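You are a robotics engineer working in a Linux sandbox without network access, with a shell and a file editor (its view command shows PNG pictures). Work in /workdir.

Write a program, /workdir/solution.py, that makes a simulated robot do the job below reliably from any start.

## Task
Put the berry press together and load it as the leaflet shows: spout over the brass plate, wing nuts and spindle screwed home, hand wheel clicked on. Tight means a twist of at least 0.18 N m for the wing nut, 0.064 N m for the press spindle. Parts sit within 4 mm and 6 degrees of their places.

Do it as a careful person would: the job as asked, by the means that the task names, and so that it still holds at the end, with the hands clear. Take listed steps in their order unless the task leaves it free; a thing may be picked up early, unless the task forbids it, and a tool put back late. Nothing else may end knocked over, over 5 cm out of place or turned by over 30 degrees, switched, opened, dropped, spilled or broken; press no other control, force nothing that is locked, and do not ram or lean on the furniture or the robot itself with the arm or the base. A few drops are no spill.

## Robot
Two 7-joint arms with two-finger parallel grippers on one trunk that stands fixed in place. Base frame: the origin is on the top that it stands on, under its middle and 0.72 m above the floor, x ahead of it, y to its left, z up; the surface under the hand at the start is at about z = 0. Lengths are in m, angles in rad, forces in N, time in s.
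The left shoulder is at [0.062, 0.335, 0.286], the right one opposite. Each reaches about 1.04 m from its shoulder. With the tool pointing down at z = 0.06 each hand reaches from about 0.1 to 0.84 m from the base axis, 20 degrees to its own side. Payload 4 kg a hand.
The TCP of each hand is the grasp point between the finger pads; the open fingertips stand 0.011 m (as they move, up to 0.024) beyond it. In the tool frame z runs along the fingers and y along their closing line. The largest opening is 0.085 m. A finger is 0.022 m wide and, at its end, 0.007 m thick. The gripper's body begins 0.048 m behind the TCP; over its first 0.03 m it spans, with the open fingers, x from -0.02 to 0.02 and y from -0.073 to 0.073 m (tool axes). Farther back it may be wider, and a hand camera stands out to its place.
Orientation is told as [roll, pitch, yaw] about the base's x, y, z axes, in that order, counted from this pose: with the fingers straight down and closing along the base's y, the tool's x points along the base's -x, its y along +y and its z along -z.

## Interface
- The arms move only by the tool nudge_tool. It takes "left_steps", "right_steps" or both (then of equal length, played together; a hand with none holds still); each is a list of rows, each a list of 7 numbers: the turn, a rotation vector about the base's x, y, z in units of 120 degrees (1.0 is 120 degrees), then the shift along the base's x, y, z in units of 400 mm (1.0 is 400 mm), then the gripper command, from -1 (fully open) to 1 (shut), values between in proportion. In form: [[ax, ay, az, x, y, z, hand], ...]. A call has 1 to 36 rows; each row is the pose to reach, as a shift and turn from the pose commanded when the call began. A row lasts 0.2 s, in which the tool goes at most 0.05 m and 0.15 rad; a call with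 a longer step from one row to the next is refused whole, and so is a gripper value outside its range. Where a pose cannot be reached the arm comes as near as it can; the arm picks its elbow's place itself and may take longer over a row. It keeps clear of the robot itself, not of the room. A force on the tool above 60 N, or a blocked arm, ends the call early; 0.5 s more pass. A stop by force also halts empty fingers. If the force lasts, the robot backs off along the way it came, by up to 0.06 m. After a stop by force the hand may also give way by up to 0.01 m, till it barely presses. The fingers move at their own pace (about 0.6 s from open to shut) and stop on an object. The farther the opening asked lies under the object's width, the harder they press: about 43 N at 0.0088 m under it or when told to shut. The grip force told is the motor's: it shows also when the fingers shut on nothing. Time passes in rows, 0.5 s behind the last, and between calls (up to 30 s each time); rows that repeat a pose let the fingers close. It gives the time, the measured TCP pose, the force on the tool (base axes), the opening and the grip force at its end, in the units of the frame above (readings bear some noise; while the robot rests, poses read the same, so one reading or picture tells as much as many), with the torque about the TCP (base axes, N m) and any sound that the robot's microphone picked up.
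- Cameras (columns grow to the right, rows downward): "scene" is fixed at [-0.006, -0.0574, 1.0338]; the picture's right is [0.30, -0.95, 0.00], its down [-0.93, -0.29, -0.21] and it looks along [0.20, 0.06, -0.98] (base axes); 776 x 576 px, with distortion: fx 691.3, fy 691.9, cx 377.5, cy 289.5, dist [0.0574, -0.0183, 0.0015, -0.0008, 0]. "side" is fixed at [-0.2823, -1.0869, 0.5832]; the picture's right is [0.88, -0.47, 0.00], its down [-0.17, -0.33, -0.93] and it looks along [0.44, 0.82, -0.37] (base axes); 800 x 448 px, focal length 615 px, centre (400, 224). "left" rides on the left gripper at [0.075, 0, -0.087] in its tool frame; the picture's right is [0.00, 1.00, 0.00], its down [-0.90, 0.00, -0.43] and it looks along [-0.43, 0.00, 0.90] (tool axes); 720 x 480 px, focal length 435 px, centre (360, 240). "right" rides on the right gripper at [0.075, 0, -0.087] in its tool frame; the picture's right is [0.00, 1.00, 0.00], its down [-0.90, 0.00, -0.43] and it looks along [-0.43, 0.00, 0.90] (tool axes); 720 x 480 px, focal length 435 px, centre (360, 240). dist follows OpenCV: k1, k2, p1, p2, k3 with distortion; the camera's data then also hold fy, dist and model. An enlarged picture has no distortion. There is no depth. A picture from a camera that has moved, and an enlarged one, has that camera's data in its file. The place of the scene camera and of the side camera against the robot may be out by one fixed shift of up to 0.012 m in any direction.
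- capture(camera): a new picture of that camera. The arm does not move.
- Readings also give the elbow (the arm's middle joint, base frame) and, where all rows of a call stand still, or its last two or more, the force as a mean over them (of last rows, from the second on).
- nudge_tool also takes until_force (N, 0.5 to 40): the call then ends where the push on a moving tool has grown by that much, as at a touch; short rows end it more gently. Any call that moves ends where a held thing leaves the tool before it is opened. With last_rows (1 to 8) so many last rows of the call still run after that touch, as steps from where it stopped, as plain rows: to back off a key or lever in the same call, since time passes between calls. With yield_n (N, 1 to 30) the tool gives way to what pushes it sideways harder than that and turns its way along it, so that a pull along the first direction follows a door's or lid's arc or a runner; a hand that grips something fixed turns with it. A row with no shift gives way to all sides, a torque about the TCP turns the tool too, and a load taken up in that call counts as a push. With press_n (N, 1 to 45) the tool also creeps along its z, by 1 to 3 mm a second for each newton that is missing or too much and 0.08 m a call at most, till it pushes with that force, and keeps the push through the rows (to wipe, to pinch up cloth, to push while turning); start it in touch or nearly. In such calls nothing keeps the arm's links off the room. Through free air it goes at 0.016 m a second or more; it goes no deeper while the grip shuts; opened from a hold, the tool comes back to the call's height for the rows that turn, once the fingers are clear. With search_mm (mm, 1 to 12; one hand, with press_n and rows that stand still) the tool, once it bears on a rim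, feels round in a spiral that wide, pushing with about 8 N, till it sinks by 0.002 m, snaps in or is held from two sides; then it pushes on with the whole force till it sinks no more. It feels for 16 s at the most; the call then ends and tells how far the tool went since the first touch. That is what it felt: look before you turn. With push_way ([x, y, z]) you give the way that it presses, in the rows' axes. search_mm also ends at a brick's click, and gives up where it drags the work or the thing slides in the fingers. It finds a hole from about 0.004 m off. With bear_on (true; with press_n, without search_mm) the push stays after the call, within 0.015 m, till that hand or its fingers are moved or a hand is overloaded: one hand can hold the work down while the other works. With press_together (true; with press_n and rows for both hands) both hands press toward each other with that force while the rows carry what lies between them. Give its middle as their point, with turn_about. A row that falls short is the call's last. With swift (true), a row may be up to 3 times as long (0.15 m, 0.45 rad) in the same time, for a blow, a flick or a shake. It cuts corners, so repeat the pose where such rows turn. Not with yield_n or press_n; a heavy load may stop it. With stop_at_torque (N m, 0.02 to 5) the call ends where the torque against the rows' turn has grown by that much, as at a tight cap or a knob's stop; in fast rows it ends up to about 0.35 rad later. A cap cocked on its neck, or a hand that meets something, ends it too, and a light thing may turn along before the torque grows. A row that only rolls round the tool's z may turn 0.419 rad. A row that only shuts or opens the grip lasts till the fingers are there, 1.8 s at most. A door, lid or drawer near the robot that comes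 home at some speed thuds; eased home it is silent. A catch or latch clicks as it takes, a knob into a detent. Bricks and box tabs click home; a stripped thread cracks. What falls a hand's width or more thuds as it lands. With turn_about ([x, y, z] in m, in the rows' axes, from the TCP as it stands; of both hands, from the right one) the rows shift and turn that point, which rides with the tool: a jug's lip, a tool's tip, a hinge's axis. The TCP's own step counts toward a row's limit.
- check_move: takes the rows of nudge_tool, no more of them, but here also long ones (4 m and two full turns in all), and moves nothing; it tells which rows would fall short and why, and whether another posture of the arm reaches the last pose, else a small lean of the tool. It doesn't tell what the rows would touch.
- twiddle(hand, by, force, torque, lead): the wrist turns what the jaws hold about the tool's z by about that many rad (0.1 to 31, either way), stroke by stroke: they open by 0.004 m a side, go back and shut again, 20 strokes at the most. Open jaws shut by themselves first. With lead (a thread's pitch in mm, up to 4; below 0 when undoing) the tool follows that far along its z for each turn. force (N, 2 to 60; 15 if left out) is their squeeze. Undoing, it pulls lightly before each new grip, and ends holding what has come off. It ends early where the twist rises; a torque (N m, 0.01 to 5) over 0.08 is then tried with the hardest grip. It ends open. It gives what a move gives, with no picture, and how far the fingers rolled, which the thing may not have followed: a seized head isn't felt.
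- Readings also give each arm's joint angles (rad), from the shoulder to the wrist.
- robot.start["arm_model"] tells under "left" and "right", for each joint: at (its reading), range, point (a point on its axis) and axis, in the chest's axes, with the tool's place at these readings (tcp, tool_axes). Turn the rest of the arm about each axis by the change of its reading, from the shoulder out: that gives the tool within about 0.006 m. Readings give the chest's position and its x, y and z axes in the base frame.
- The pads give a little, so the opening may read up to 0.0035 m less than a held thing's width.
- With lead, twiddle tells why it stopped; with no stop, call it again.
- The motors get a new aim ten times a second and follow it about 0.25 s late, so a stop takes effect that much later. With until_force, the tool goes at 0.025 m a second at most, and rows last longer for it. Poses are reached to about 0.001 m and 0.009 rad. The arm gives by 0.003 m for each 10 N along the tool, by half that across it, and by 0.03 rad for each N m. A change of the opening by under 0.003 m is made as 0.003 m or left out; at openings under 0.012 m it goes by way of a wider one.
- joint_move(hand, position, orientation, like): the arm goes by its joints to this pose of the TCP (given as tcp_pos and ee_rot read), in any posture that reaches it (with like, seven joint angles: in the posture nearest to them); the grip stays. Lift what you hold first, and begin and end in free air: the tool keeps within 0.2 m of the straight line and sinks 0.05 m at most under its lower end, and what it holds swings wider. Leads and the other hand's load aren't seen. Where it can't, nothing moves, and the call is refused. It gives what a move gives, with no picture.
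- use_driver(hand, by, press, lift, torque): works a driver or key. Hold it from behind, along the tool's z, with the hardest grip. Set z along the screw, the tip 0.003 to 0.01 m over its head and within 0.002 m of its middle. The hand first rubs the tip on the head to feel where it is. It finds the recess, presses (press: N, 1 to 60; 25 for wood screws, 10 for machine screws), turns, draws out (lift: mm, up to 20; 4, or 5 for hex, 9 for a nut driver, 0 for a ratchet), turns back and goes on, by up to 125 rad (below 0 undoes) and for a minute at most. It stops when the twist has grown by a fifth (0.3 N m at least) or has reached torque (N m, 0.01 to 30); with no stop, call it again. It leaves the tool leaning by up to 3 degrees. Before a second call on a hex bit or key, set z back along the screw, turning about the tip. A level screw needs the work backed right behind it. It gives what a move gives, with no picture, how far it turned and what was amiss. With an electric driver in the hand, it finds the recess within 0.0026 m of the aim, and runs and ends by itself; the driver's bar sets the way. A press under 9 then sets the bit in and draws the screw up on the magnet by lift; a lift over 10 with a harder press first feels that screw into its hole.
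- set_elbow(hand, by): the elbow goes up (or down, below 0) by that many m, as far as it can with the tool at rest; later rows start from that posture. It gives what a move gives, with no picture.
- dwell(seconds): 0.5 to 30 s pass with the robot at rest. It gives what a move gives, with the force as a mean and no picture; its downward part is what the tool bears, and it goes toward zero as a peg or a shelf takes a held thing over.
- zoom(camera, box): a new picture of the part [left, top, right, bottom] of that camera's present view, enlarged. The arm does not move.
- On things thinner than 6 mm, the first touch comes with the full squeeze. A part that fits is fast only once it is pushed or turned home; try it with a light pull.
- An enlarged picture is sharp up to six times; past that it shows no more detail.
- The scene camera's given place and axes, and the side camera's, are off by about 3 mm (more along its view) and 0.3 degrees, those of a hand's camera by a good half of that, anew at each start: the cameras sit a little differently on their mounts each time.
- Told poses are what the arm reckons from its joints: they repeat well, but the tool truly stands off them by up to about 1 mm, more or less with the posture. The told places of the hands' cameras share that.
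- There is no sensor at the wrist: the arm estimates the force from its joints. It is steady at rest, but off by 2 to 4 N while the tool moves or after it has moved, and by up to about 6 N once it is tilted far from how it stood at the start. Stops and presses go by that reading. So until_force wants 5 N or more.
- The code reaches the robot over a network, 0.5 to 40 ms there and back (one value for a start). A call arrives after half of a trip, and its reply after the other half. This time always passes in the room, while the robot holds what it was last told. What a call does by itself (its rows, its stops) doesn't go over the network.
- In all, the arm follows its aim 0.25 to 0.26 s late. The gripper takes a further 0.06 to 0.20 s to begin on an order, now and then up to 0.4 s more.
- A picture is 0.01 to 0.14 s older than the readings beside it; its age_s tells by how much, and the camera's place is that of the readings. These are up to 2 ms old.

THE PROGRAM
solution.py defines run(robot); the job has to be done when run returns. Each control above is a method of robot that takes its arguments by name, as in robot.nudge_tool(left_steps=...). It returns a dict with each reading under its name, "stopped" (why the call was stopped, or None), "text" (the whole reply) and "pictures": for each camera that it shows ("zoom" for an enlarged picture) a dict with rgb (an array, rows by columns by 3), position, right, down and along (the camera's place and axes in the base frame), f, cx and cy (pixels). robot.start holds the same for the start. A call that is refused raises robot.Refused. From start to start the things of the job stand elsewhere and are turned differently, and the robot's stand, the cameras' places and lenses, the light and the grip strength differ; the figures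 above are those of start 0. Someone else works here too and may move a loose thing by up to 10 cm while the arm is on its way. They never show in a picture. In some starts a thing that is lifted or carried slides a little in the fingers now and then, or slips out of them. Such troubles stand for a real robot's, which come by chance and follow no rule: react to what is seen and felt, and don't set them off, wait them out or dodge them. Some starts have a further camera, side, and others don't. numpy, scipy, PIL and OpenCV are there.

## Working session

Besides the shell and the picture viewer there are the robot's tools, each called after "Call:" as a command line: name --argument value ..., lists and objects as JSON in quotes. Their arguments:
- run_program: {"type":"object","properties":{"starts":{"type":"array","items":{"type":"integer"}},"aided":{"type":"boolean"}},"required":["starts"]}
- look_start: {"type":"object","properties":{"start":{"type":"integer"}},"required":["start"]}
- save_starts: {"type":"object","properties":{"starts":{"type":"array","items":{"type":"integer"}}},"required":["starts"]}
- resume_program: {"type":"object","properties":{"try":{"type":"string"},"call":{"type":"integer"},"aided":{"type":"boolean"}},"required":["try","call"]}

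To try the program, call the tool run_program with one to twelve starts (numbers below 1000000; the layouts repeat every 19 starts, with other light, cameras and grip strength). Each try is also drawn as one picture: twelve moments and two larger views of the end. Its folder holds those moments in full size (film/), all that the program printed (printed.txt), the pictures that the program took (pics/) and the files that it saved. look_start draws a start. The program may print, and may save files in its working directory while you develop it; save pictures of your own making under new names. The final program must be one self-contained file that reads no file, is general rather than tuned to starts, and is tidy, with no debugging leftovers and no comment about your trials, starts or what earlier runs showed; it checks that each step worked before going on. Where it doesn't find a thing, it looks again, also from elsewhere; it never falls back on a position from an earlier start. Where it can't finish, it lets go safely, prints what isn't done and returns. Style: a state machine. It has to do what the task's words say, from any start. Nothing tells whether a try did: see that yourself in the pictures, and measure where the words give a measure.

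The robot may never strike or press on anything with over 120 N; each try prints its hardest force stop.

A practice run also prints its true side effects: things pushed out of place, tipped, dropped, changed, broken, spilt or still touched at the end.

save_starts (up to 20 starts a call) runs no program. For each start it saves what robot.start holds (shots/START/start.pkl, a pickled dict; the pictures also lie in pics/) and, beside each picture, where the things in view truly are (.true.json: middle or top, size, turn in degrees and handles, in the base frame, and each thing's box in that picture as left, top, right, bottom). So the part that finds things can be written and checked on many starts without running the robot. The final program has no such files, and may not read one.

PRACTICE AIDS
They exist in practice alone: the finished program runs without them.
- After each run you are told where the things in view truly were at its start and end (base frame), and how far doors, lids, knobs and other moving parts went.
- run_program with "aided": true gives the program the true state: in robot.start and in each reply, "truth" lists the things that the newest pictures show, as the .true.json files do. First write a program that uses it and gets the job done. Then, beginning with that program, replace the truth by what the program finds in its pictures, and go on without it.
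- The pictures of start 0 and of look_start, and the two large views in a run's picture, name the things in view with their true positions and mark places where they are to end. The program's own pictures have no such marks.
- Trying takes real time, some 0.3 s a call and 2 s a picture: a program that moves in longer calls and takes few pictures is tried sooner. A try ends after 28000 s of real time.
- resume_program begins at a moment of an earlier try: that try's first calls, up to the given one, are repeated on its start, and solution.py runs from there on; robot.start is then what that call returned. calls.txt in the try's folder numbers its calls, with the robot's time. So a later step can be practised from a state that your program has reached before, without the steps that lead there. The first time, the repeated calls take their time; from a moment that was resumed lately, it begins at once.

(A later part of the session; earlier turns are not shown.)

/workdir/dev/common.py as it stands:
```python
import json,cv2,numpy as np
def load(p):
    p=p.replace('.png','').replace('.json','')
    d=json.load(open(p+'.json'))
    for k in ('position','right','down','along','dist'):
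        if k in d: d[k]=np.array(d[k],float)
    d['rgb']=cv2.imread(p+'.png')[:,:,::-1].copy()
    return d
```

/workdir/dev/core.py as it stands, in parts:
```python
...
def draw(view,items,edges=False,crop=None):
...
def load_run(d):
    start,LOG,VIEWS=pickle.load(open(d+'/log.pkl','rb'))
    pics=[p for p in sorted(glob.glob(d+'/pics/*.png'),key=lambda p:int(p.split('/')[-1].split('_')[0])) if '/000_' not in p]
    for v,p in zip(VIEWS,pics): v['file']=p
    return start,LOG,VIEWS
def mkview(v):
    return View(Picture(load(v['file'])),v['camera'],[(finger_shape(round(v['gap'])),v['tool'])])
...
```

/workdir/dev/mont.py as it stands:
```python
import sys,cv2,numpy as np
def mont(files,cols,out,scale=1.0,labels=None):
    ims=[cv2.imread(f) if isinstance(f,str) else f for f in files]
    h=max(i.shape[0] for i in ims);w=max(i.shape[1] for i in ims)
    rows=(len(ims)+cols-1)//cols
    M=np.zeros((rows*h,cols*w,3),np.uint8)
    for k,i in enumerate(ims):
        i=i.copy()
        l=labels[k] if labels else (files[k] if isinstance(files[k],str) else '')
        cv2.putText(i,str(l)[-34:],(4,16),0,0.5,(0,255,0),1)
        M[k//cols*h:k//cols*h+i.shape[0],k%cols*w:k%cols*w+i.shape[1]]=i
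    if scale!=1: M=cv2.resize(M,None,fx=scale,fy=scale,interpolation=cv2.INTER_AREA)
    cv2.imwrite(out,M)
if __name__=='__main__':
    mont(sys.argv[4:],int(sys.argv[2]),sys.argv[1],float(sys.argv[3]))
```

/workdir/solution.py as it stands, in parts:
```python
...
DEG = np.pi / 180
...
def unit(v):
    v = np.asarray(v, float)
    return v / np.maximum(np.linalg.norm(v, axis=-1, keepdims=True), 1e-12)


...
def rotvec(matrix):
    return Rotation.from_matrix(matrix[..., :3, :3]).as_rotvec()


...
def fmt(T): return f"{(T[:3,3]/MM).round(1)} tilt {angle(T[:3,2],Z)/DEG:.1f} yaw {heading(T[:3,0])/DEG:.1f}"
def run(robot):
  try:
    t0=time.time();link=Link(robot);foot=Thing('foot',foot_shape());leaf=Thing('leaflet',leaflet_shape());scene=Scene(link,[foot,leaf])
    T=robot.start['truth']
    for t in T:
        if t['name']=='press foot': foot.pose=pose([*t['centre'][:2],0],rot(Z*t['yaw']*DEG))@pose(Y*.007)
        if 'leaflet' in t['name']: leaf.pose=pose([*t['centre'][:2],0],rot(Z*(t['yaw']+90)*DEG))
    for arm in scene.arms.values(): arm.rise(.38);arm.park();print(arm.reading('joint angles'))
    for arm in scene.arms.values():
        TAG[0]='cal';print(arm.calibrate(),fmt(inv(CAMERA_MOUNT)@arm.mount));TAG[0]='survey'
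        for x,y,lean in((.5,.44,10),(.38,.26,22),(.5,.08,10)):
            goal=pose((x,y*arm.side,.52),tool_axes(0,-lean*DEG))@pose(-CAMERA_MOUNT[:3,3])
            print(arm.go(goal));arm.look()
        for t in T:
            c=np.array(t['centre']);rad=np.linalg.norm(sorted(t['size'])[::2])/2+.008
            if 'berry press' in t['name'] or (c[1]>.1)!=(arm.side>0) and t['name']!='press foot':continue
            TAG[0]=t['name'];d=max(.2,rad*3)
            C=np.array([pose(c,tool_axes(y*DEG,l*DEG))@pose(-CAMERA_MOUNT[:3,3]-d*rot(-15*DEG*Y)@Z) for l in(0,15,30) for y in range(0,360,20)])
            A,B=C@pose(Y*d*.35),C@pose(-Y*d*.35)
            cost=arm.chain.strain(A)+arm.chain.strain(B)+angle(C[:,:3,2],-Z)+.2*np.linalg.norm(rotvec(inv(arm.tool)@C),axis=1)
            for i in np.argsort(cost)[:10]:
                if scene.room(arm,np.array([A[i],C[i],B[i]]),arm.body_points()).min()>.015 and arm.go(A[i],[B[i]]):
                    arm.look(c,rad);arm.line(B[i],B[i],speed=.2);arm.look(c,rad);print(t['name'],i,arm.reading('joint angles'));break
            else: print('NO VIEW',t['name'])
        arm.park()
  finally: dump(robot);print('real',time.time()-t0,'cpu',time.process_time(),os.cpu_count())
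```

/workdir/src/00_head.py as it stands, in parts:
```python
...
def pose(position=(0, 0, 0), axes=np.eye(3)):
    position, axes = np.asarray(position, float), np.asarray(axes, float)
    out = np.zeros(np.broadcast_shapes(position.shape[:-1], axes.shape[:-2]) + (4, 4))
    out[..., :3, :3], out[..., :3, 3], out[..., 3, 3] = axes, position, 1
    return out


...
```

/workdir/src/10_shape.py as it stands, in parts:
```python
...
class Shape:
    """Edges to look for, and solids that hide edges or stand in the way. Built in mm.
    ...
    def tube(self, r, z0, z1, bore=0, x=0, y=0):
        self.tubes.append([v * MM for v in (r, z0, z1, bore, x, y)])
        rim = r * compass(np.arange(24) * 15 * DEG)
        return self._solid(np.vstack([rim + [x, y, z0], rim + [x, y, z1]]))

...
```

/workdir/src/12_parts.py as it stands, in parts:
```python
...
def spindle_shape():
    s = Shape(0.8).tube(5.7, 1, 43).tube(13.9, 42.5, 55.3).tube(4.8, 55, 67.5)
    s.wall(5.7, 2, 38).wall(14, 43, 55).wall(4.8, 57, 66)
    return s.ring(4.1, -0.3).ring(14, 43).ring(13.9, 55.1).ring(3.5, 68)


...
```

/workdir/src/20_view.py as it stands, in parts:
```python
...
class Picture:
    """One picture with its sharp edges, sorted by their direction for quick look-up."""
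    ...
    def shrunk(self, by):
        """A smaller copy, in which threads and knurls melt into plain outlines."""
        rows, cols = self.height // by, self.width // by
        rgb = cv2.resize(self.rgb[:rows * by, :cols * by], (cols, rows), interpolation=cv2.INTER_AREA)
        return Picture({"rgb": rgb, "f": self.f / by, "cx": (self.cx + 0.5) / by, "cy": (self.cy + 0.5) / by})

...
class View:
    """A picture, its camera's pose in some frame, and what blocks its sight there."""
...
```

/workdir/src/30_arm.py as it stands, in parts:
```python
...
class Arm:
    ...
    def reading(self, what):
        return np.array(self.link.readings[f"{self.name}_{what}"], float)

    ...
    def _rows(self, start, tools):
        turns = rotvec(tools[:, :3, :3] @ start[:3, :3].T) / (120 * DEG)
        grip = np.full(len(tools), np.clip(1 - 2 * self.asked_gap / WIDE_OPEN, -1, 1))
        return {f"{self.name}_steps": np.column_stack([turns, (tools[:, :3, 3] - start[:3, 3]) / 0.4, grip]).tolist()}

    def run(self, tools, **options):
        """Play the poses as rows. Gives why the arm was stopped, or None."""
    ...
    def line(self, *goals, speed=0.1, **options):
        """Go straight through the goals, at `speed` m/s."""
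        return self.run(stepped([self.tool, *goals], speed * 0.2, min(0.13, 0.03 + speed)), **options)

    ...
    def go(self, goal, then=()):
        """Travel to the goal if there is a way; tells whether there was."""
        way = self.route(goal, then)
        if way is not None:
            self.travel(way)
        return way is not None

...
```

View /workdir/view/a.png

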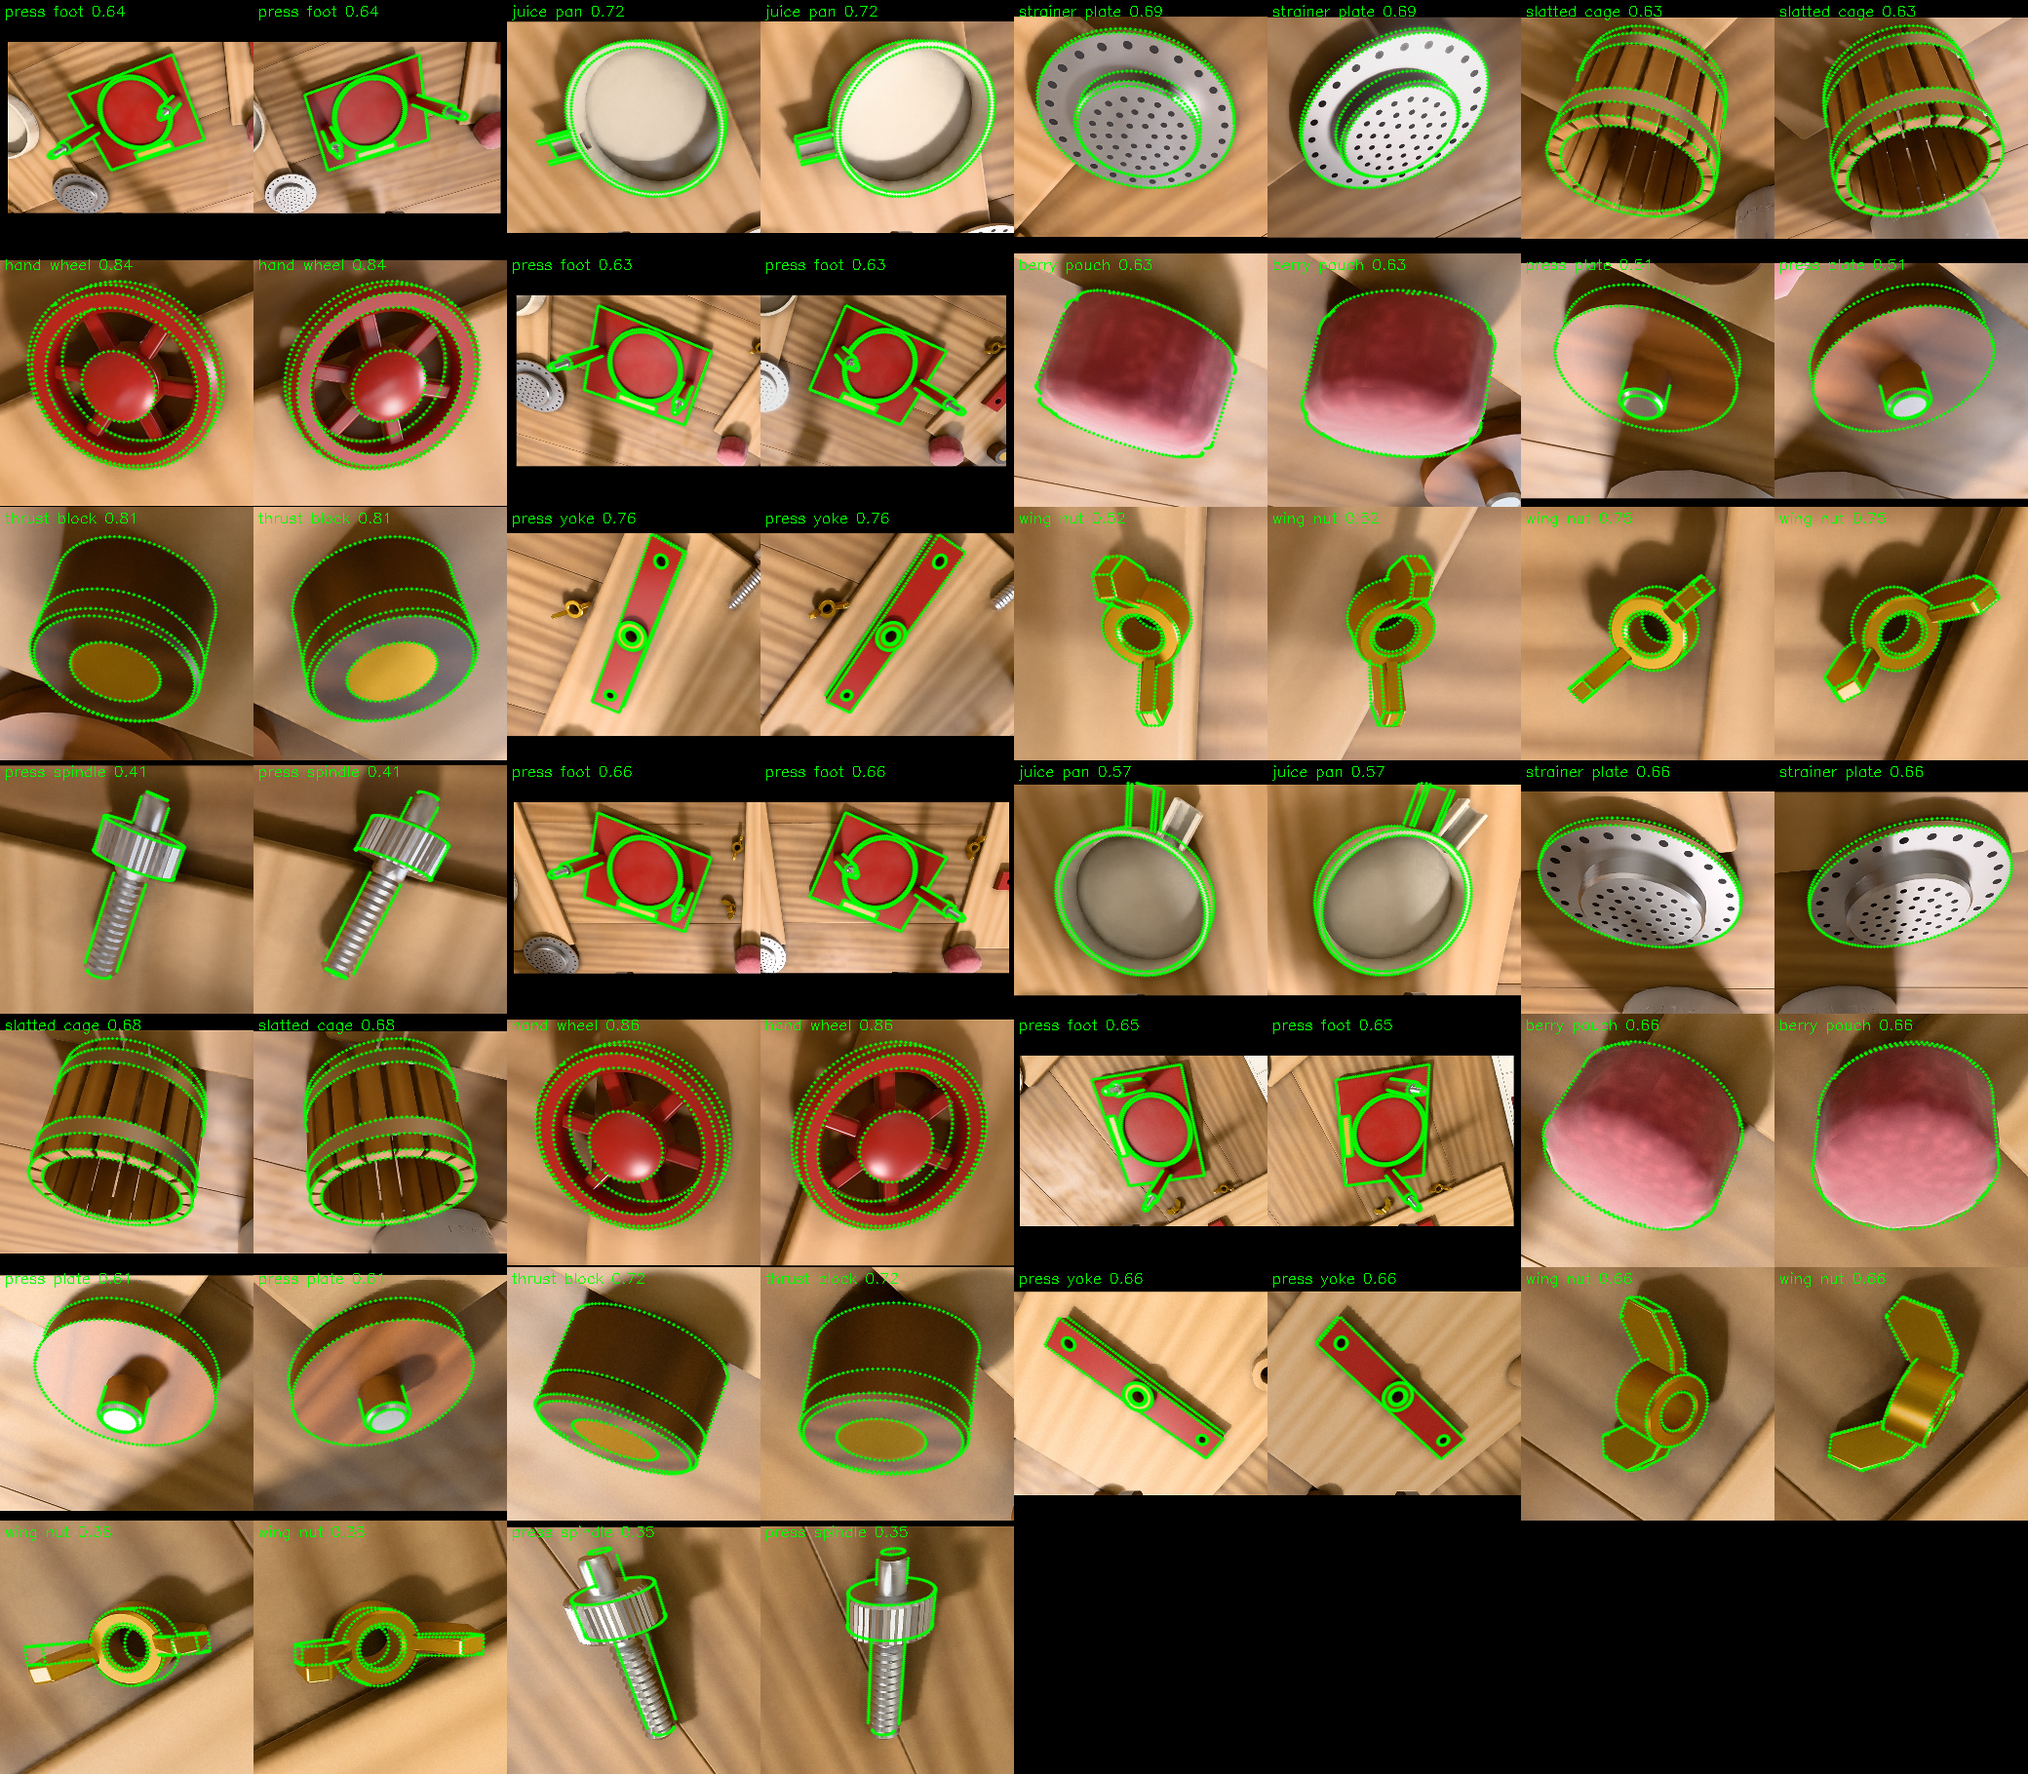

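```bash
cd /workdir/dev && cat > t4.py <<'EOF'
from core import *
ims=[]
for d in ('../runs/006_start0','../runs/006_start7'):
    start,LOG,V=load_run(d)
    for v in V:
        if v['tag']!='press spindle':continue
        w=mkview(v);c=np.array(v['at'][0]);sh=spindle_shape();T=pose(c-sh.centre)
        p=w.picture
        def pic(rgb,q): return Picture(dict(rgb=rgb,f=q.f,cx=q.cx+.5,cy=q.cy+.5))
        s2=p.shrunk(2);s4=p.shrunk(4)
        f=cv2.GaussianBlur(s4.rgb.astype(np.float32),(0,0),.7)+8;ch=np.clip(f/f.mean(2,keepdims=True)*128,0,255)
        for q in (s2,s4,pic(cv2.medianBlur(s2.rgb,11),s2),pic(ch,s4)):
            vv=View(q,w.camera);sh0=Shape(1).tube(14,0,68).line((0,0,0),(0,0,1))
            ims.append(draw(vv,[(sh0,T)],True,380))
mont(ims,4,'/workdir/view/a.png')
EOF
python t4.py
```

```text
(no output)
```

View /workdir/view/a.png

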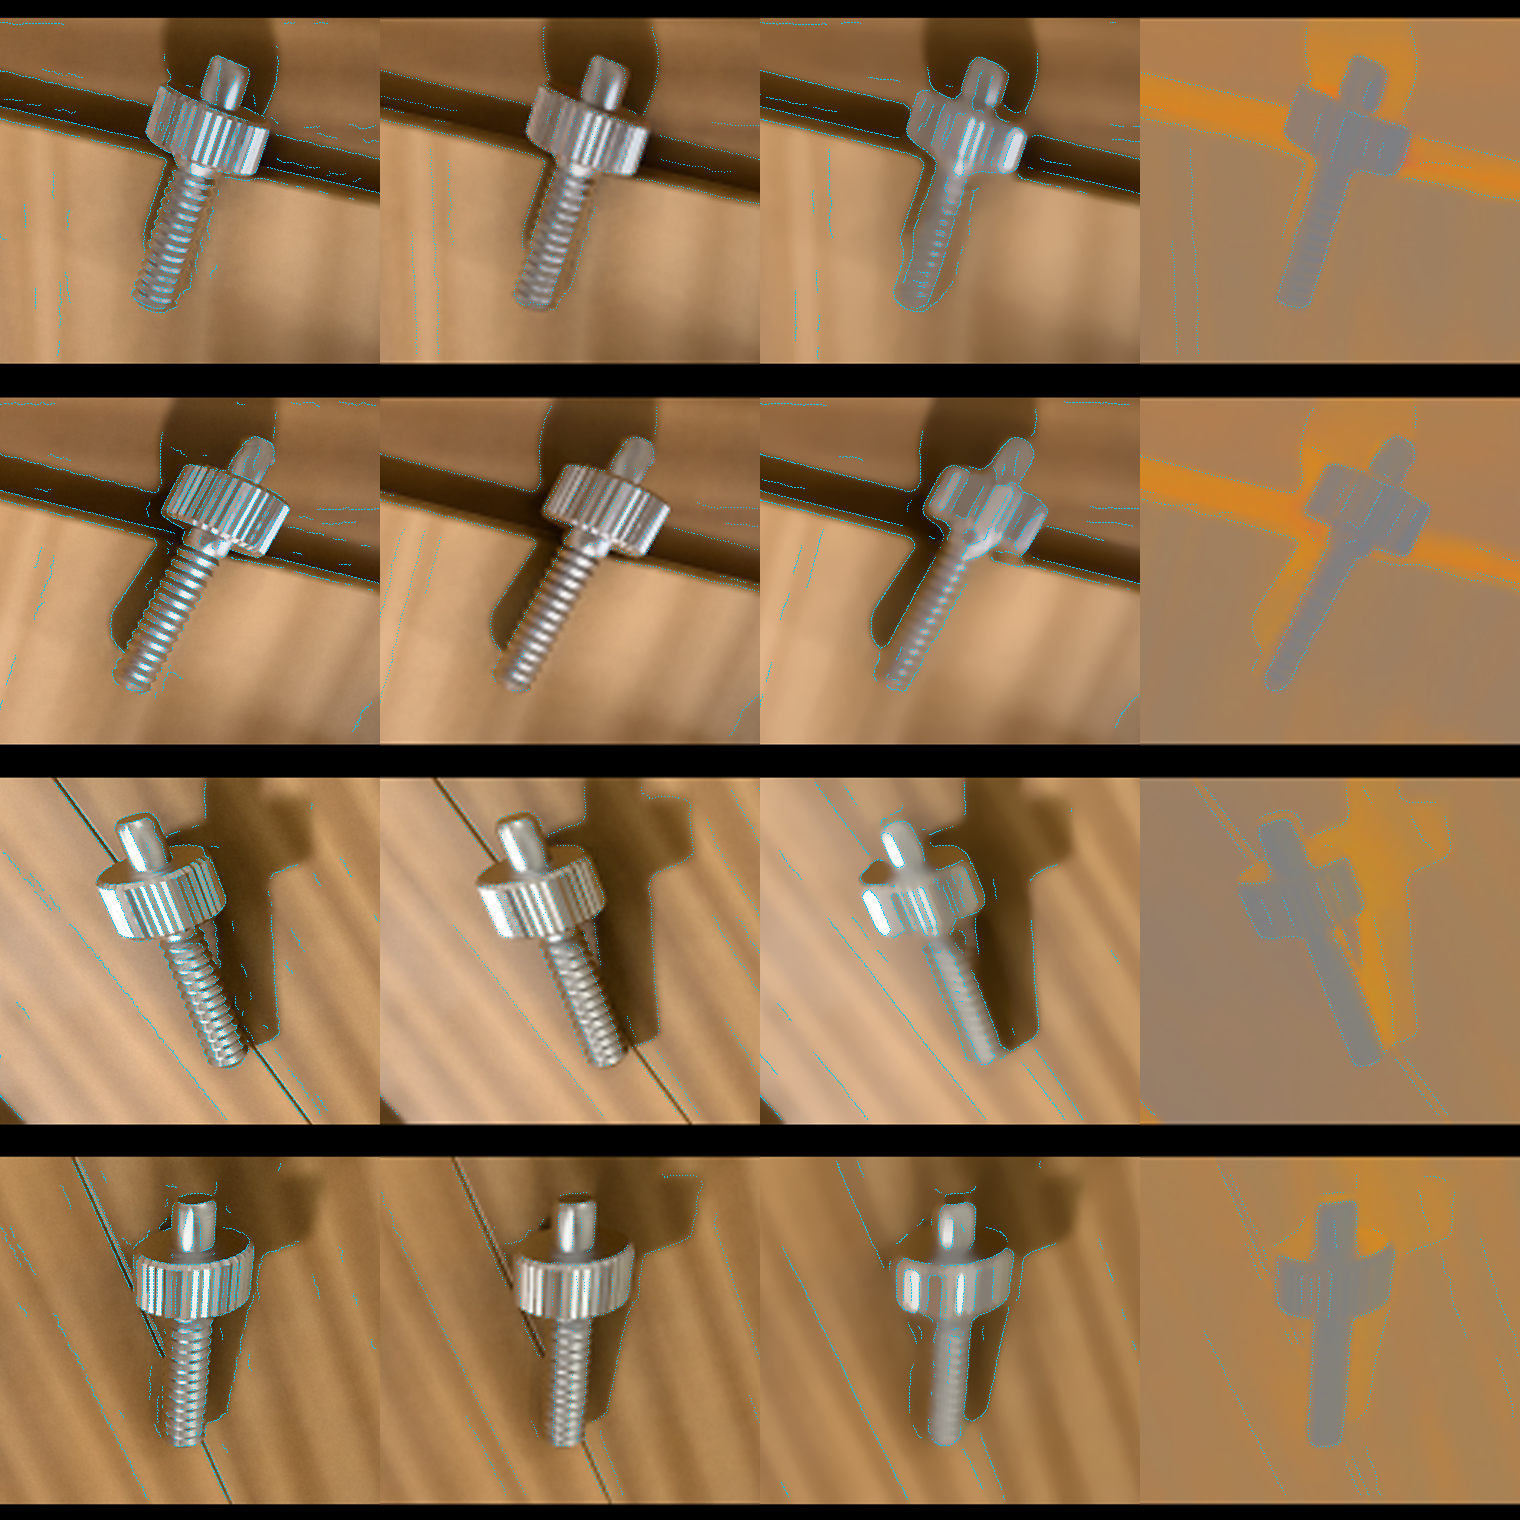

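```bash
cd /workdir && python - <<'EOF'
import re
s=open('src/30_arm.py').read()
s=s.replace('''        turns = rotvec(tools[:, :3, :3] @ start[:3, :3].T) / (120 * DEG)
''','''        turns = [np.zeros(3)]
        for vector in rotvec(tools[:, :3, :3] @ start[:3, :3].T):
            turns.append(min(vector, vector - 2 * np.pi * unit(vector), key=lambda v: np.linalg.norm(v - turns[-1])))
        turns = np.array(turns[1:]) / (120 * DEG)
''')
open('src/30_arm.py','w').write(s)
sol=open('solution.py').read()
r=sol[sol.index('def run(robot):'):]
r=r.replace("((.5,.44,10),(.38,.26,22),(.5,.08,10))","((.46,.47,14),(.58,.3,15),(.38,.26,22),(.5,.08,10))").replace("print(t['name'],i,arm.reading('joint angles'));","").replace("print(arm.go(goal));","arm.go(goal) or print('NOGO');").replace(";print(arm.reading('joint angles'))","")
r=r.replace(" and t['name']!='press foot':continue",":continue")
open('dev/collect.py','w').write(r)
EOF
cat src/*.py dev/debug.py dev/collect.py > solution.py
```

```text
(no output)
```

Call:
run_program --starts '[20,24,25,29,30,32,35,37]' --aided true

```text
start 20: the program ran to its end; ended at 94 s after 101 calls; force stops 0; side effects: none; picture: runs/007_start20/film.png
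truly, at the start (base frame, m): press foot middle [0.214, 0.059, 0.07], turned -179.0 degrees; juice pan middle [0.38, 0.223, 0.022], turned -101.0 degrees; strainer plate middle [0.217, 0.226, 0.017], turned -175.0 degrees; slatted cage middle [0.164, 0.431, 0.036], turned -78.0 degrees; berry pouch middle [0.207, -0.084, 0.028], turned -23.0 degrees; press plate middle [0.195, -0.355, 0.012], turned 17.0 degrees; thrust block middle [0.13, -0.214, 0.011], turned 42.0 degrees; press yoke middle [0.435, -0.269, 0.019], turned 106.0 degrees; wing nut middle [0.276, -0.198, 0.02], turned 97.0 degrees; wing nut middle [0.263, -0.301, 0.02], turned -26.0 degrees; press spindle middle [0.332, -0.301, 0.019], turned -31.0 degrees; hand wheel middle [0.4, 0.403, 0.019], turned -90.0 degrees; berry press leaflet middle [0.572, 0.07, 0.133], turned -90.0 degrees; left berry press parts board middle [0.31, 0.323, 0.005], turned -90.0 degrees; right berry press parts board middle [0.297, -0.19, 0.019], turned -90.0 degrees
truly, at the end (base frame, m): press foot middle [0.214, 0.059, 0.07], turned -179.0 degrees; juice pan middle [0.38, 0.223, 0.022], turned -101.0 degrees; strainer plate middle [0.217, 0.226, 0.017], turned -175.0 degrees; slatted cage middle [0.164, 0.431, 0.036], turned -78.0 degrees; berry pouch middle [0.207, -0.084, 0.028], turned -23.0 degrees; press plate middle [0.195, -0.355, 0.012], turned 17.0 degrees; thrust block middle [0.13, -0.214, 0.011], turned 42.0 degrees; press yoke middle [0.435, -0.269, 0.019], turned 106.0 degrees; wing nut middle [0.276, -0.198, 0.02], turned 97.0 degrees; wing nut middle [0.263, -0.301, 0.02], turned -26.0 degrees; press spindle middle [0.332, -0.301, 0.019], turned -31.0 degrees; hand wheel middle [0.4, 0.403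, 0.019], turned -90.0 degrees; left berry press parts board middle [0.31, 0.323, 0.005], turned -90.0 degrees
True [ 1.6 -1.8 -0.6] tilt 0.5 yaw -0.0
True [-0.5 -1.6 -0.2] tilt 0.2 yaw 0.0
real 99.06328821182251 cpu 3.434418438 2

start 24: the program ran to its end; ended at 93 s after 101 calls; force stops 0; side effects: none; picture: runs/007_start24/film.png
truly, at the start (base frame, m): press foot middle [0.362, -0.056, 0.07], turned 96.0 degrees; juice pan middle [0.423, 0.163, 0.022], turned -171.0 degrees; strainer plate middle [0.168, 0.149, 0.007], turned -50.0 degrees; slatted cage middle [0.209, 0.289, 0.038], turned 52.0 degrees; berry pouch middle [0.225, -0.185, 0.028], turned -114.0 degrees; press plate middle [0.191, -0.405, 0.017], turned 136.0 degrees; thrust block middle [0.183, -0.301, 0.011], turned 27.0 degrees; press yoke middle [0.328, -0.397, 0.019], turned 98.0 degrees; wing nut middle [0.512, -0.347, 0.008], turned 76.0 degrees; wing nut middle [0.443, -0.276, 0.02], turned -166.0 degrees; press spindle middle [0.507, -0.384, 0.019], turned 18.0 degrees; hand wheel middle [0.447, 0.344, 0.019], turned 7.0 degrees; berry press leaflet middle [0.618, -0.032, 0.133], turned -89.0 degrees; right berry press parts board middle [0.357, -0.295, 0.019], turned -90.0 degrees; left berry press parts board middle [0.361, 0.244, 0.005], turned -91.0 degrees
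truly, at the end (base frame, m): press foot middle [0.362, -0.056, 0.07], turned 96.0 degrees; juice pan middle [0.423, 0.163, 0.022], turned -171.0 degrees; strainer plate middle [0.168, 0.149, 0.007], turned -50.0 degrees; slatted cage middle [0.209, 0.289, 0.038], turned 52.0 degrees; berry pouch middle [0.225, -0.185, 0.028], turned -114.0 degrees; press plate middle [0.191, -0.405, 0.017], turned 136.0 degrees; thrust block middle [0.183, -0.301, 0.011], turned 27.0 degrees; press yoke middle [0.328, -0.397, 0.019], turned 98.0 degrees; wing nut middle [0.512, -0.347, 0.008], turned 76.0 degrees; wing nut middle [0.443, -0.276, 0.02], turned -166.0 degrees; press spindle middle [0.507, -0.384, 0.019], turned 18.0 degrees; hand wheel middle [0.447, 0.344, 0.019], turned 7.0 degrees; right berry press parts board middle [0.357, -0.295, 0.019], turned -90.0 degrees; left berry press parts board middle [0.361, 0.244, 0.005], turned -91.0 degrees
True [ 1.4 -2.3 -1.3] tilt 0.1 yaw 0.2
True [-0.6  0.1  1.3] tilt 0.2 yaw 0.1
real 90.82576751708984 cpu 3.368352975 2

start 25: the program ran to its end; ended at 93 s after 101 calls; force stops 0; side effects: none; picture: runs/007_start25/film.png
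truly, at the start (base frame, m): press foot middle [0.239, 0.066, 0.07], turned -76.0 degrees; juice pan middle [0.425, 0.215, 0.022], turned 108.0 degrees; strainer plate middle [0.206, 0.26, 0.015], turned -48.0 degrees; slatted cage middle [0.224, 0.404, 0.04], turned -130.0 degrees; berry pouch middle [0.257, -0.123, 0.028], turned -75.0 degrees; press plate middle [0.177, -0.268, 0.012], turned 80.0 degrees; thrust block middle [0.22, -0.339, 0.011], turned -15.0 degrees; press yoke middle [0.47, -0.236, 0.019], turned -176.0 degrees; wing nut middle [0.372, -0.165, 0.02], turned -132.0 degrees; wing nut middle [0.38, -0.063, 0.012], turned 128.0 degrees; press spindle middle [0.502, -0.29, 0.016], turned -9.0 degrees; hand wheel middle [0.432, 0.437, 0.019], turned -174.0 degrees; right berry press parts board middle [0.357, -0.195, 0.019], turned -90.0 degrees; left berry press parts board middle [0.355, 0.323, 0.005], turned -85.0 degrees; berry press leaflet middle [0.621, 0.045, 0.133], turned -90.0 degrees
truly, at the end (base frame, m): press foot middle [0.239, 0.066, 0.07], turned -76.0 degrees; juice pan middle [0.425, 0.215, 0.022], turned 108.0 degrees; strainer plate middle [0.206, 0.26, 0.015], turned -48.0 degrees; slatted cage middle [0.224, 0.404, 0.04], turned -130.0 degrees; berry pouch middle [0.257, -0.123, 0.028], turned -75.0 degrees; press plate middle [0.177, -0.268, 0.012], turned 80.0 degrees; thrust block middle [0.22, -0.339, 0.011], turned -15.0 degrees; press yoke middle [0.47, -0.236, 0.019], turned -176.0 degrees; wing nut middle [0.372, -0.165, 0.02], turned -132.0 degrees; wing nut middle [0.38, -0.063, 0.012], turned 128.0 degrees; press spindle middle [0.502, -0.29, 0.016], turned -9.0 degrees; hand wheel middle [0.432, 0.437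, 0.019], turned -174.0 degrees; left berry press parts board middle [0.355, 0.323, 0.005], turned -85.0 degrees
True [ 1.8 -1.2  1.7] tilt 0.1 yaw 0.2
True [-0.6 -0.2 -1.8] tilt 0.1 yaw 0.1
real 91.41368126869202 cpu 3.415475026 2

start 29: the program ran to its end; ended at 90 s after 101 calls; force stops 0; side effects: none; picture: runs/007_start29/film.png
truly, at the start (base frame, m): press foot middle [0.318, -0.02, 0.07], turned 144.0 degrees; juice pan middle [0.378, 0.22, 0.022], turned -25.0 degrees; strainer plate middle [0.209, 0.206, 0.017], turned -92.0 degrees; slatted cage middle [0.204, 0.368, 0.036], turned -101.0 degrees; berry pouch middle [0.252, -0.192, 0.028], turned 78.0 degrees; press plate middle [0.173, -0.375, 0.012], turned -27.0 degrees; thrust block middle [0.189, -0.301, 0.011], turned 66.0 degrees; press yoke middle [0.327, -0.35, 0.019], turned 99.0 degrees; wing nut middle [0.351, -0.152, 0.007], turned -169.0 degrees; wing nut middle [0.509, -0.278, 0.012], turned -44.0 degrees; press spindle middle [0.428, -0.42, 0.015], turned -135.0 degrees; hand wheel middle [0.319, 0.365, 0.016], turned -173.0 degrees; right berry press parts board middle [0.357, -0.295, 0.019], turned -90.0 degrees; left berry press parts board middle [0.348, 0.235, 0.005], turned -94.0 degrees; berry press leaflet middle [0.622, -0.03, 0.133], turned -90.0 degrees
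truly, at the end (base frame, m): press foot middle [0.318, -0.02, 0.07], turned 144.0 degrees; juice pan middle [0.378, 0.22, 0.022], turned -25.0 degrees; strainer plate middle [0.209, 0.206, 0.017], turned -92.0 degrees; slatted cage middle [0.204, 0.368, 0.036], turned -101.0 degrees; berry pouch middle [0.252, -0.192, 0.028], turned 78.0 degrees; press plate middle [0.173, -0.375, 0.012], turned -27.0 degrees; thrust block middle [0.189, -0.301, 0.011], turned 66.0 degrees; press yoke middle [0.327, -0.35, 0.019], turned 99.0 degrees; wing nut middle [0.351, -0.152, 0.007], turned -169.0 degrees; wing nut middle [0.509, -0.278, 0.012], turned -44.0 degrees; press spindle middle [0.428, -0.42, 0.015], turned -135.0 degrees; hand wheel middle [0.319, 0.365, 0.016], turned -173.0 degrees; right berry press parts board middle [0.357, -0.295, 0.019], turned -90.0 degrees; left berry press parts board middle [0.348, 0.235, 0.005], turned -94.0 degrees
True [-1.4 -2.2 -5.1] tilt 0.4 yaw 0.0
True [ 0.  -0.7 -2.4] tilt 0.3 yaw 0.1
real 93.69188380241394 cpu 3.437565812 2

start 30: the program ran to its end; ended at 92 s after 101 calls; force stops 0; side effects: none; picture: runs/007_start30/film.png
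truly, at the start (base frame, m): press foot middle [0.404, -0.02, 0.07], turned 19.0 degrees; juice pan middle [0.407, 0.171, 0.022], turned -145.0 degrees; strainer plate middle [0.246, 0.147, 0.017], turned -6.0 degrees; slatted cage middle [0.247, 0.359, 0.037], turned 32.0 degrees; berry pouch middle [0.217, -0.231, 0.028], turned 1.0 degrees; press plate middle [0.25, -0.314, 0.022], turned -98.0 degrees; thrust block middle [0.175, -0.385, 0.011], turned -36.0 degrees; press yoke middle [0.377, -0.422, 0.019], turned -68.0 degrees; wing nut middle [0.426, -0.198, 0.012], turned 114.0 degrees; wing nut middle [0.48, -0.358, 0.02], turned -41.0 degrees; press spindle middle [0.42, -0.315, 0.022], turned -73.0 degrees; hand wheel middle [0.389, 0.334, 0.019], turned -119.0 degrees; berry press leaflet middle [0.622, -0.03, 0.133], turned -90.0 degrees; right berry press parts board middle [0.345, -0.32, 0.019], turned -98.0 degrees; left berry press parts board middle [0.34, 0.219, 0.005], turned -90.0 degrees
truly, at the end (base frame, m): press foot middle [0.404, -0.02, 0.07], turned 19.0 degrees; juice pan middle [0.407, 0.171, 0.022], turned -145.0 degrees; strainer plate middle [0.246, 0.147, 0.017], turned -6.0 degrees; slatted cage middle [0.247, 0.359, 0.037], turned 32.0 degrees; berry pouch middle [0.217, -0.231, 0.028], turned 1.0 degrees; press plate middle [0.25, -0.314, 0.022], turned -98.0 degrees; thrust block middle [0.175, -0.385, 0.011], turned -36.0 degrees; press yoke middle [0.377, -0.422, 0.019], turned -68.0 degrees; wing nut middle [0.426, -0.198, 0.012], turned 114.0 degrees; wing nut middle [0.48, -0.358, 0.02], turned -41.0 degrees; press spindle middle [0.42, -0.315, 0.022], turned -73.0 degrees; hand wheel middle [0.389, 0.334, 0.019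], turned -119.0 degrees; right berry press parts board middle [0.345, -0.32, 0.019], turned -98.0 degrees
True [-2.3 -1.1 -0.7] tilt 0.2 yaw 0.1
True [-0.  -0.8 -0.3] tilt 0.1 yaw -0.0
real 89.77938508987427 cpu 3.265839097 2

start 32: the program ran to its end; ended at 95 s after 102 calls; force stops 0; side effects: none; picture: runs/007_start32/film.png
truly, at the start (base frame, m): press foot middle [0.402, -0.087, 0.07], turned 94.0 degrees; juice pan middle [0.422, 0.139, 0.022], turned -147.0 degrees; strainer plate middle [0.187, 0.208, 0.013], turned -1.0 degrees; slatted cage middle [0.239, 0.338, 0.036], turned 25.0 degrees; berry pouch middle [0.167, -0.301, 0.018], turned 3.0 degrees; press plate middle [0.252, -0.386, 0.022], turned 64.0 degrees; thrust block middle [0.236, -0.48, 0.016], turned -47.0 degrees; press yoke middle [0.374, -0.374, 0.019], turned -69.0 degrees; wing nut middle [0.524, -0.41, 0.007], turned -86.0 degrees; wing nut middle [0.484, -0.242, 0.02], turned -154.0 degrees; press spindle middle [0.52, -0.34, 0.016], turned 45.0 degrees; hand wheel middle [0.396, 0.317, 0.016], turned -167.0 degrees; right berry press parts board middle [0.357, -0.345, 0.019], turned -90.0 degrees; berry press leaflet middle [0.622, -0.08, 0.133], turned -90.0 degrees; left berry press parts board middle [0.356, 0.189, 0.005], turned -92.0 degrees
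truly, at the end (base frame, m): press foot middle [0.402, -0.087, 0.07], turned 94.0 degrees; juice pan middle [0.422, 0.139, 0.022], turned -147.0 degrees; strainer plate middle [0.187, 0.208, 0.013], turned -1.0 degrees; slatted cage middle [0.239, 0.338, 0.036], turned 25.0 degrees; berry pouch middle [0.167, -0.301, 0.018], turned 3.0 degrees; press plate middle [0.252, -0.386, 0.022], turned 64.0 degrees; thrust block middle [0.236, -0.48, 0.016], turned -47.0 degrees; press yoke middle [0.374, -0.374, 0.019], turned -69.0 degrees; wing nut middle [0.524, -0.41, 0.007], turned -86.0 degrees; wing nut middle [0.484, -0.242, 0.02], turned -154.0 degrees; press spindle middle [0.52, -0.34, 0.016], turned 45.0 degrees; hand wheel middle [0.396, 0.317, 0.016], turned -167.0 degrees; right berry press parts board middle [0.357, -0.345, 0.019], turned -90.0 degrees
True [ 0.7 -1.4  1. ] tilt 0.2 yaw -0.0
True [0.5 0.1 0.4] tilt 0.1 yaw 0.1
real 93.18005466461182 cpu 3.370788113 2

start 35: the program ran to its end; ended at 93 s after 101 calls; force stops 0; side effects: none; picture: runs/007_start35/film.png
truly, at the start (base frame, m): press foot middle [0.351, -0.021, 0.07], turned -100.0 degrees; juice pan middle [0.419, 0.188, 0.022], turned -149.0 degrees; strainer plate middle [0.241, 0.171, 0.017], turned 71.0 degrees; slatted cage middle [0.231, 0.374, 0.036], turned -118.0 degrees; berry pouch middle [0.163, -0.208, 0.018], turned 63.0 degrees; press plate middle [0.262, -0.303, 0.022], turned -90.0 degrees; thrust block middle [0.231, -0.374, 0.021], turned 147.0 degrees; press yoke middle [0.356, -0.326, 0.019], turned -98.0 degrees; wing nut middle [0.365, -0.151, 0.008], turned 9.0 degrees; wing nut middle [0.484, -0.248, 0.02], turned 64.0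 degrees; press spindle middle [0.463, -0.361, 0.022], turned 111.0 degrees; hand wheel middle [0.494, 0.317, 0.019], turned -96.0 degrees; left berry press parts board middle [0.355, 0.241, 0.005], turned -94.0 degrees; berry press leaflet middle [0.621, -0.056, 0.133], turned -89.0 degrees; right berry press parts board middle [0.357, -0.295, 0.019], turned -90.0 degrees
truly, at the end (base frame, m): press foot middle [0.351, -0.021, 0.07], turned -100.0 degrees; juice pan middle [0.419, 0.188, 0.022], turned -149.0 degrees; strainer plate middle [0.241, 0.171, 0.017], turned 71.0 degrees; slatted cage middle [0.231, 0.374, 0.036], turned -118.0 degrees; berry pouch middle [0.163, -0.208, 0.018], turned 63.0 degrees; press plate middle [0.262, -0.303, 0.022], turned -90.0 degrees; thrust block middle [0.231, -0.374, 0.021], turned 147.0 degrees; press yoke middle [0.356, -0.326, 0.019], turned -98.0 degrees; wing nut middle [0.365, -0.151, 0.008], turned 9.0 degrees; wing nut middle [0.484, -0.248, 0.02], turned 64.0 degrees; press spindle middle [0.463, -0.361, 0.022], turned 111.0 degrees; hand wheel middle [0.494, 0.317, 0.019], turned -96.0 degrees; right berry press parts board middle [0.357, -0.295, 0.019], turned -90.0 degrees; left berry press parts board middle [0.355, 0.241, 0.005], turned -94.0 degrees
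True [-1.9 -1.9  0.2] tilt 0.4 yaw -0.0
True [ 1.  -1.8  0.8] tilt 0.1 yaw -0.1
real 91.93535113334656 cpu 3.412581404 2

start 37: the program ran to its end; ended at 88 s after 100 calls; force stops 0; side effects: none; picture: runs/007_start37/film.png
truly, at the start (base frame, m): press foot middle [0.247, 0.06, 0.07], turned -113.0 degrees; juice pan middle [0.431, 0.281, 0.022], turned -144.0 degrees; strainer plate middle [0.212, 0.246, 0.015], turned -24.0 degrees; slatted cage middle [0.208, 0.416, 0.037], turned 159.0 degrees; berry pouch middle [0.198, -0.123, 0.023], turned 46.0 degrees; press plate middle [0.262, -0.203, 0.022], turned -90.0 degrees; thrust block middle [0.22, -0.279, 0.021], turned -20.0 degrees; press yoke middle [0.351, -0.322, 0.018], turned 84.0 degrees; wing nut middle [0.434, -0.337, 0.007], turned 16.0 degrees; wing nut middle [0.462, -0.225, 0.02], turned 159.0 degrees; press spindle middle [0.346, -0.151, 0.021], turned 36.0 degrees; hand wheel middle [0.344, 0.438, 0.019], turned 121.0 degrees; left berry press parts board middle [0.362, 0.327, 0.005], turned -89.0 degrees; berry press leaflet middle [0.622, 0.07, 0.133], turned -90.0 degrees; right berry press parts board middle [0.357, -0.195, 0.019], turned -90.0 degrees
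truly, at the end (base frame, m): press foot middle [0.247, 0.06, 0.07], turned -113.0 degrees; juice pan middle [0.431, 0.281, 0.022], turned -144.0 degrees; strainer plate middle [0.212, 0.246, 0.015], turned -24.0 degrees; slatted cage middle [0.208, 0.416, 0.037], turned 159.0 degrees; berry pouch middle [0.198, -0.123, 0.023], turned 46.0 degrees; press plate middle [0.262, -0.203, 0.022], turned -90.0 degrees; thrust block middle [0.22, -0.279, 0.021], turned -20.0 degrees; press yoke middle [0.351, -0.322, 0.018], turned 84.0 degrees; wing nut middle [0.434, -0.337, 0.007], turned 16.0 degrees; wing nut middle [0.462, -0.225, 0.02], turned 159.0 degrees; press spindle middle [0.346, -0.151, 0.021], turned 36.0 degrees; hand wheel middle [0.344, 0.438, 0.019], turned 121.0 degrees; left berry press parts board middle [0.362, 0.327, 0.005], turned -89.0 degrees
True [-0.  -1.2 -1.4] tilt 0.0 yaw 0.1
True [-1.7 -0.8 -0. ] tilt 0.0 yaw 0.0
real 87.99879121780396 cpu 3.376603377 2
```

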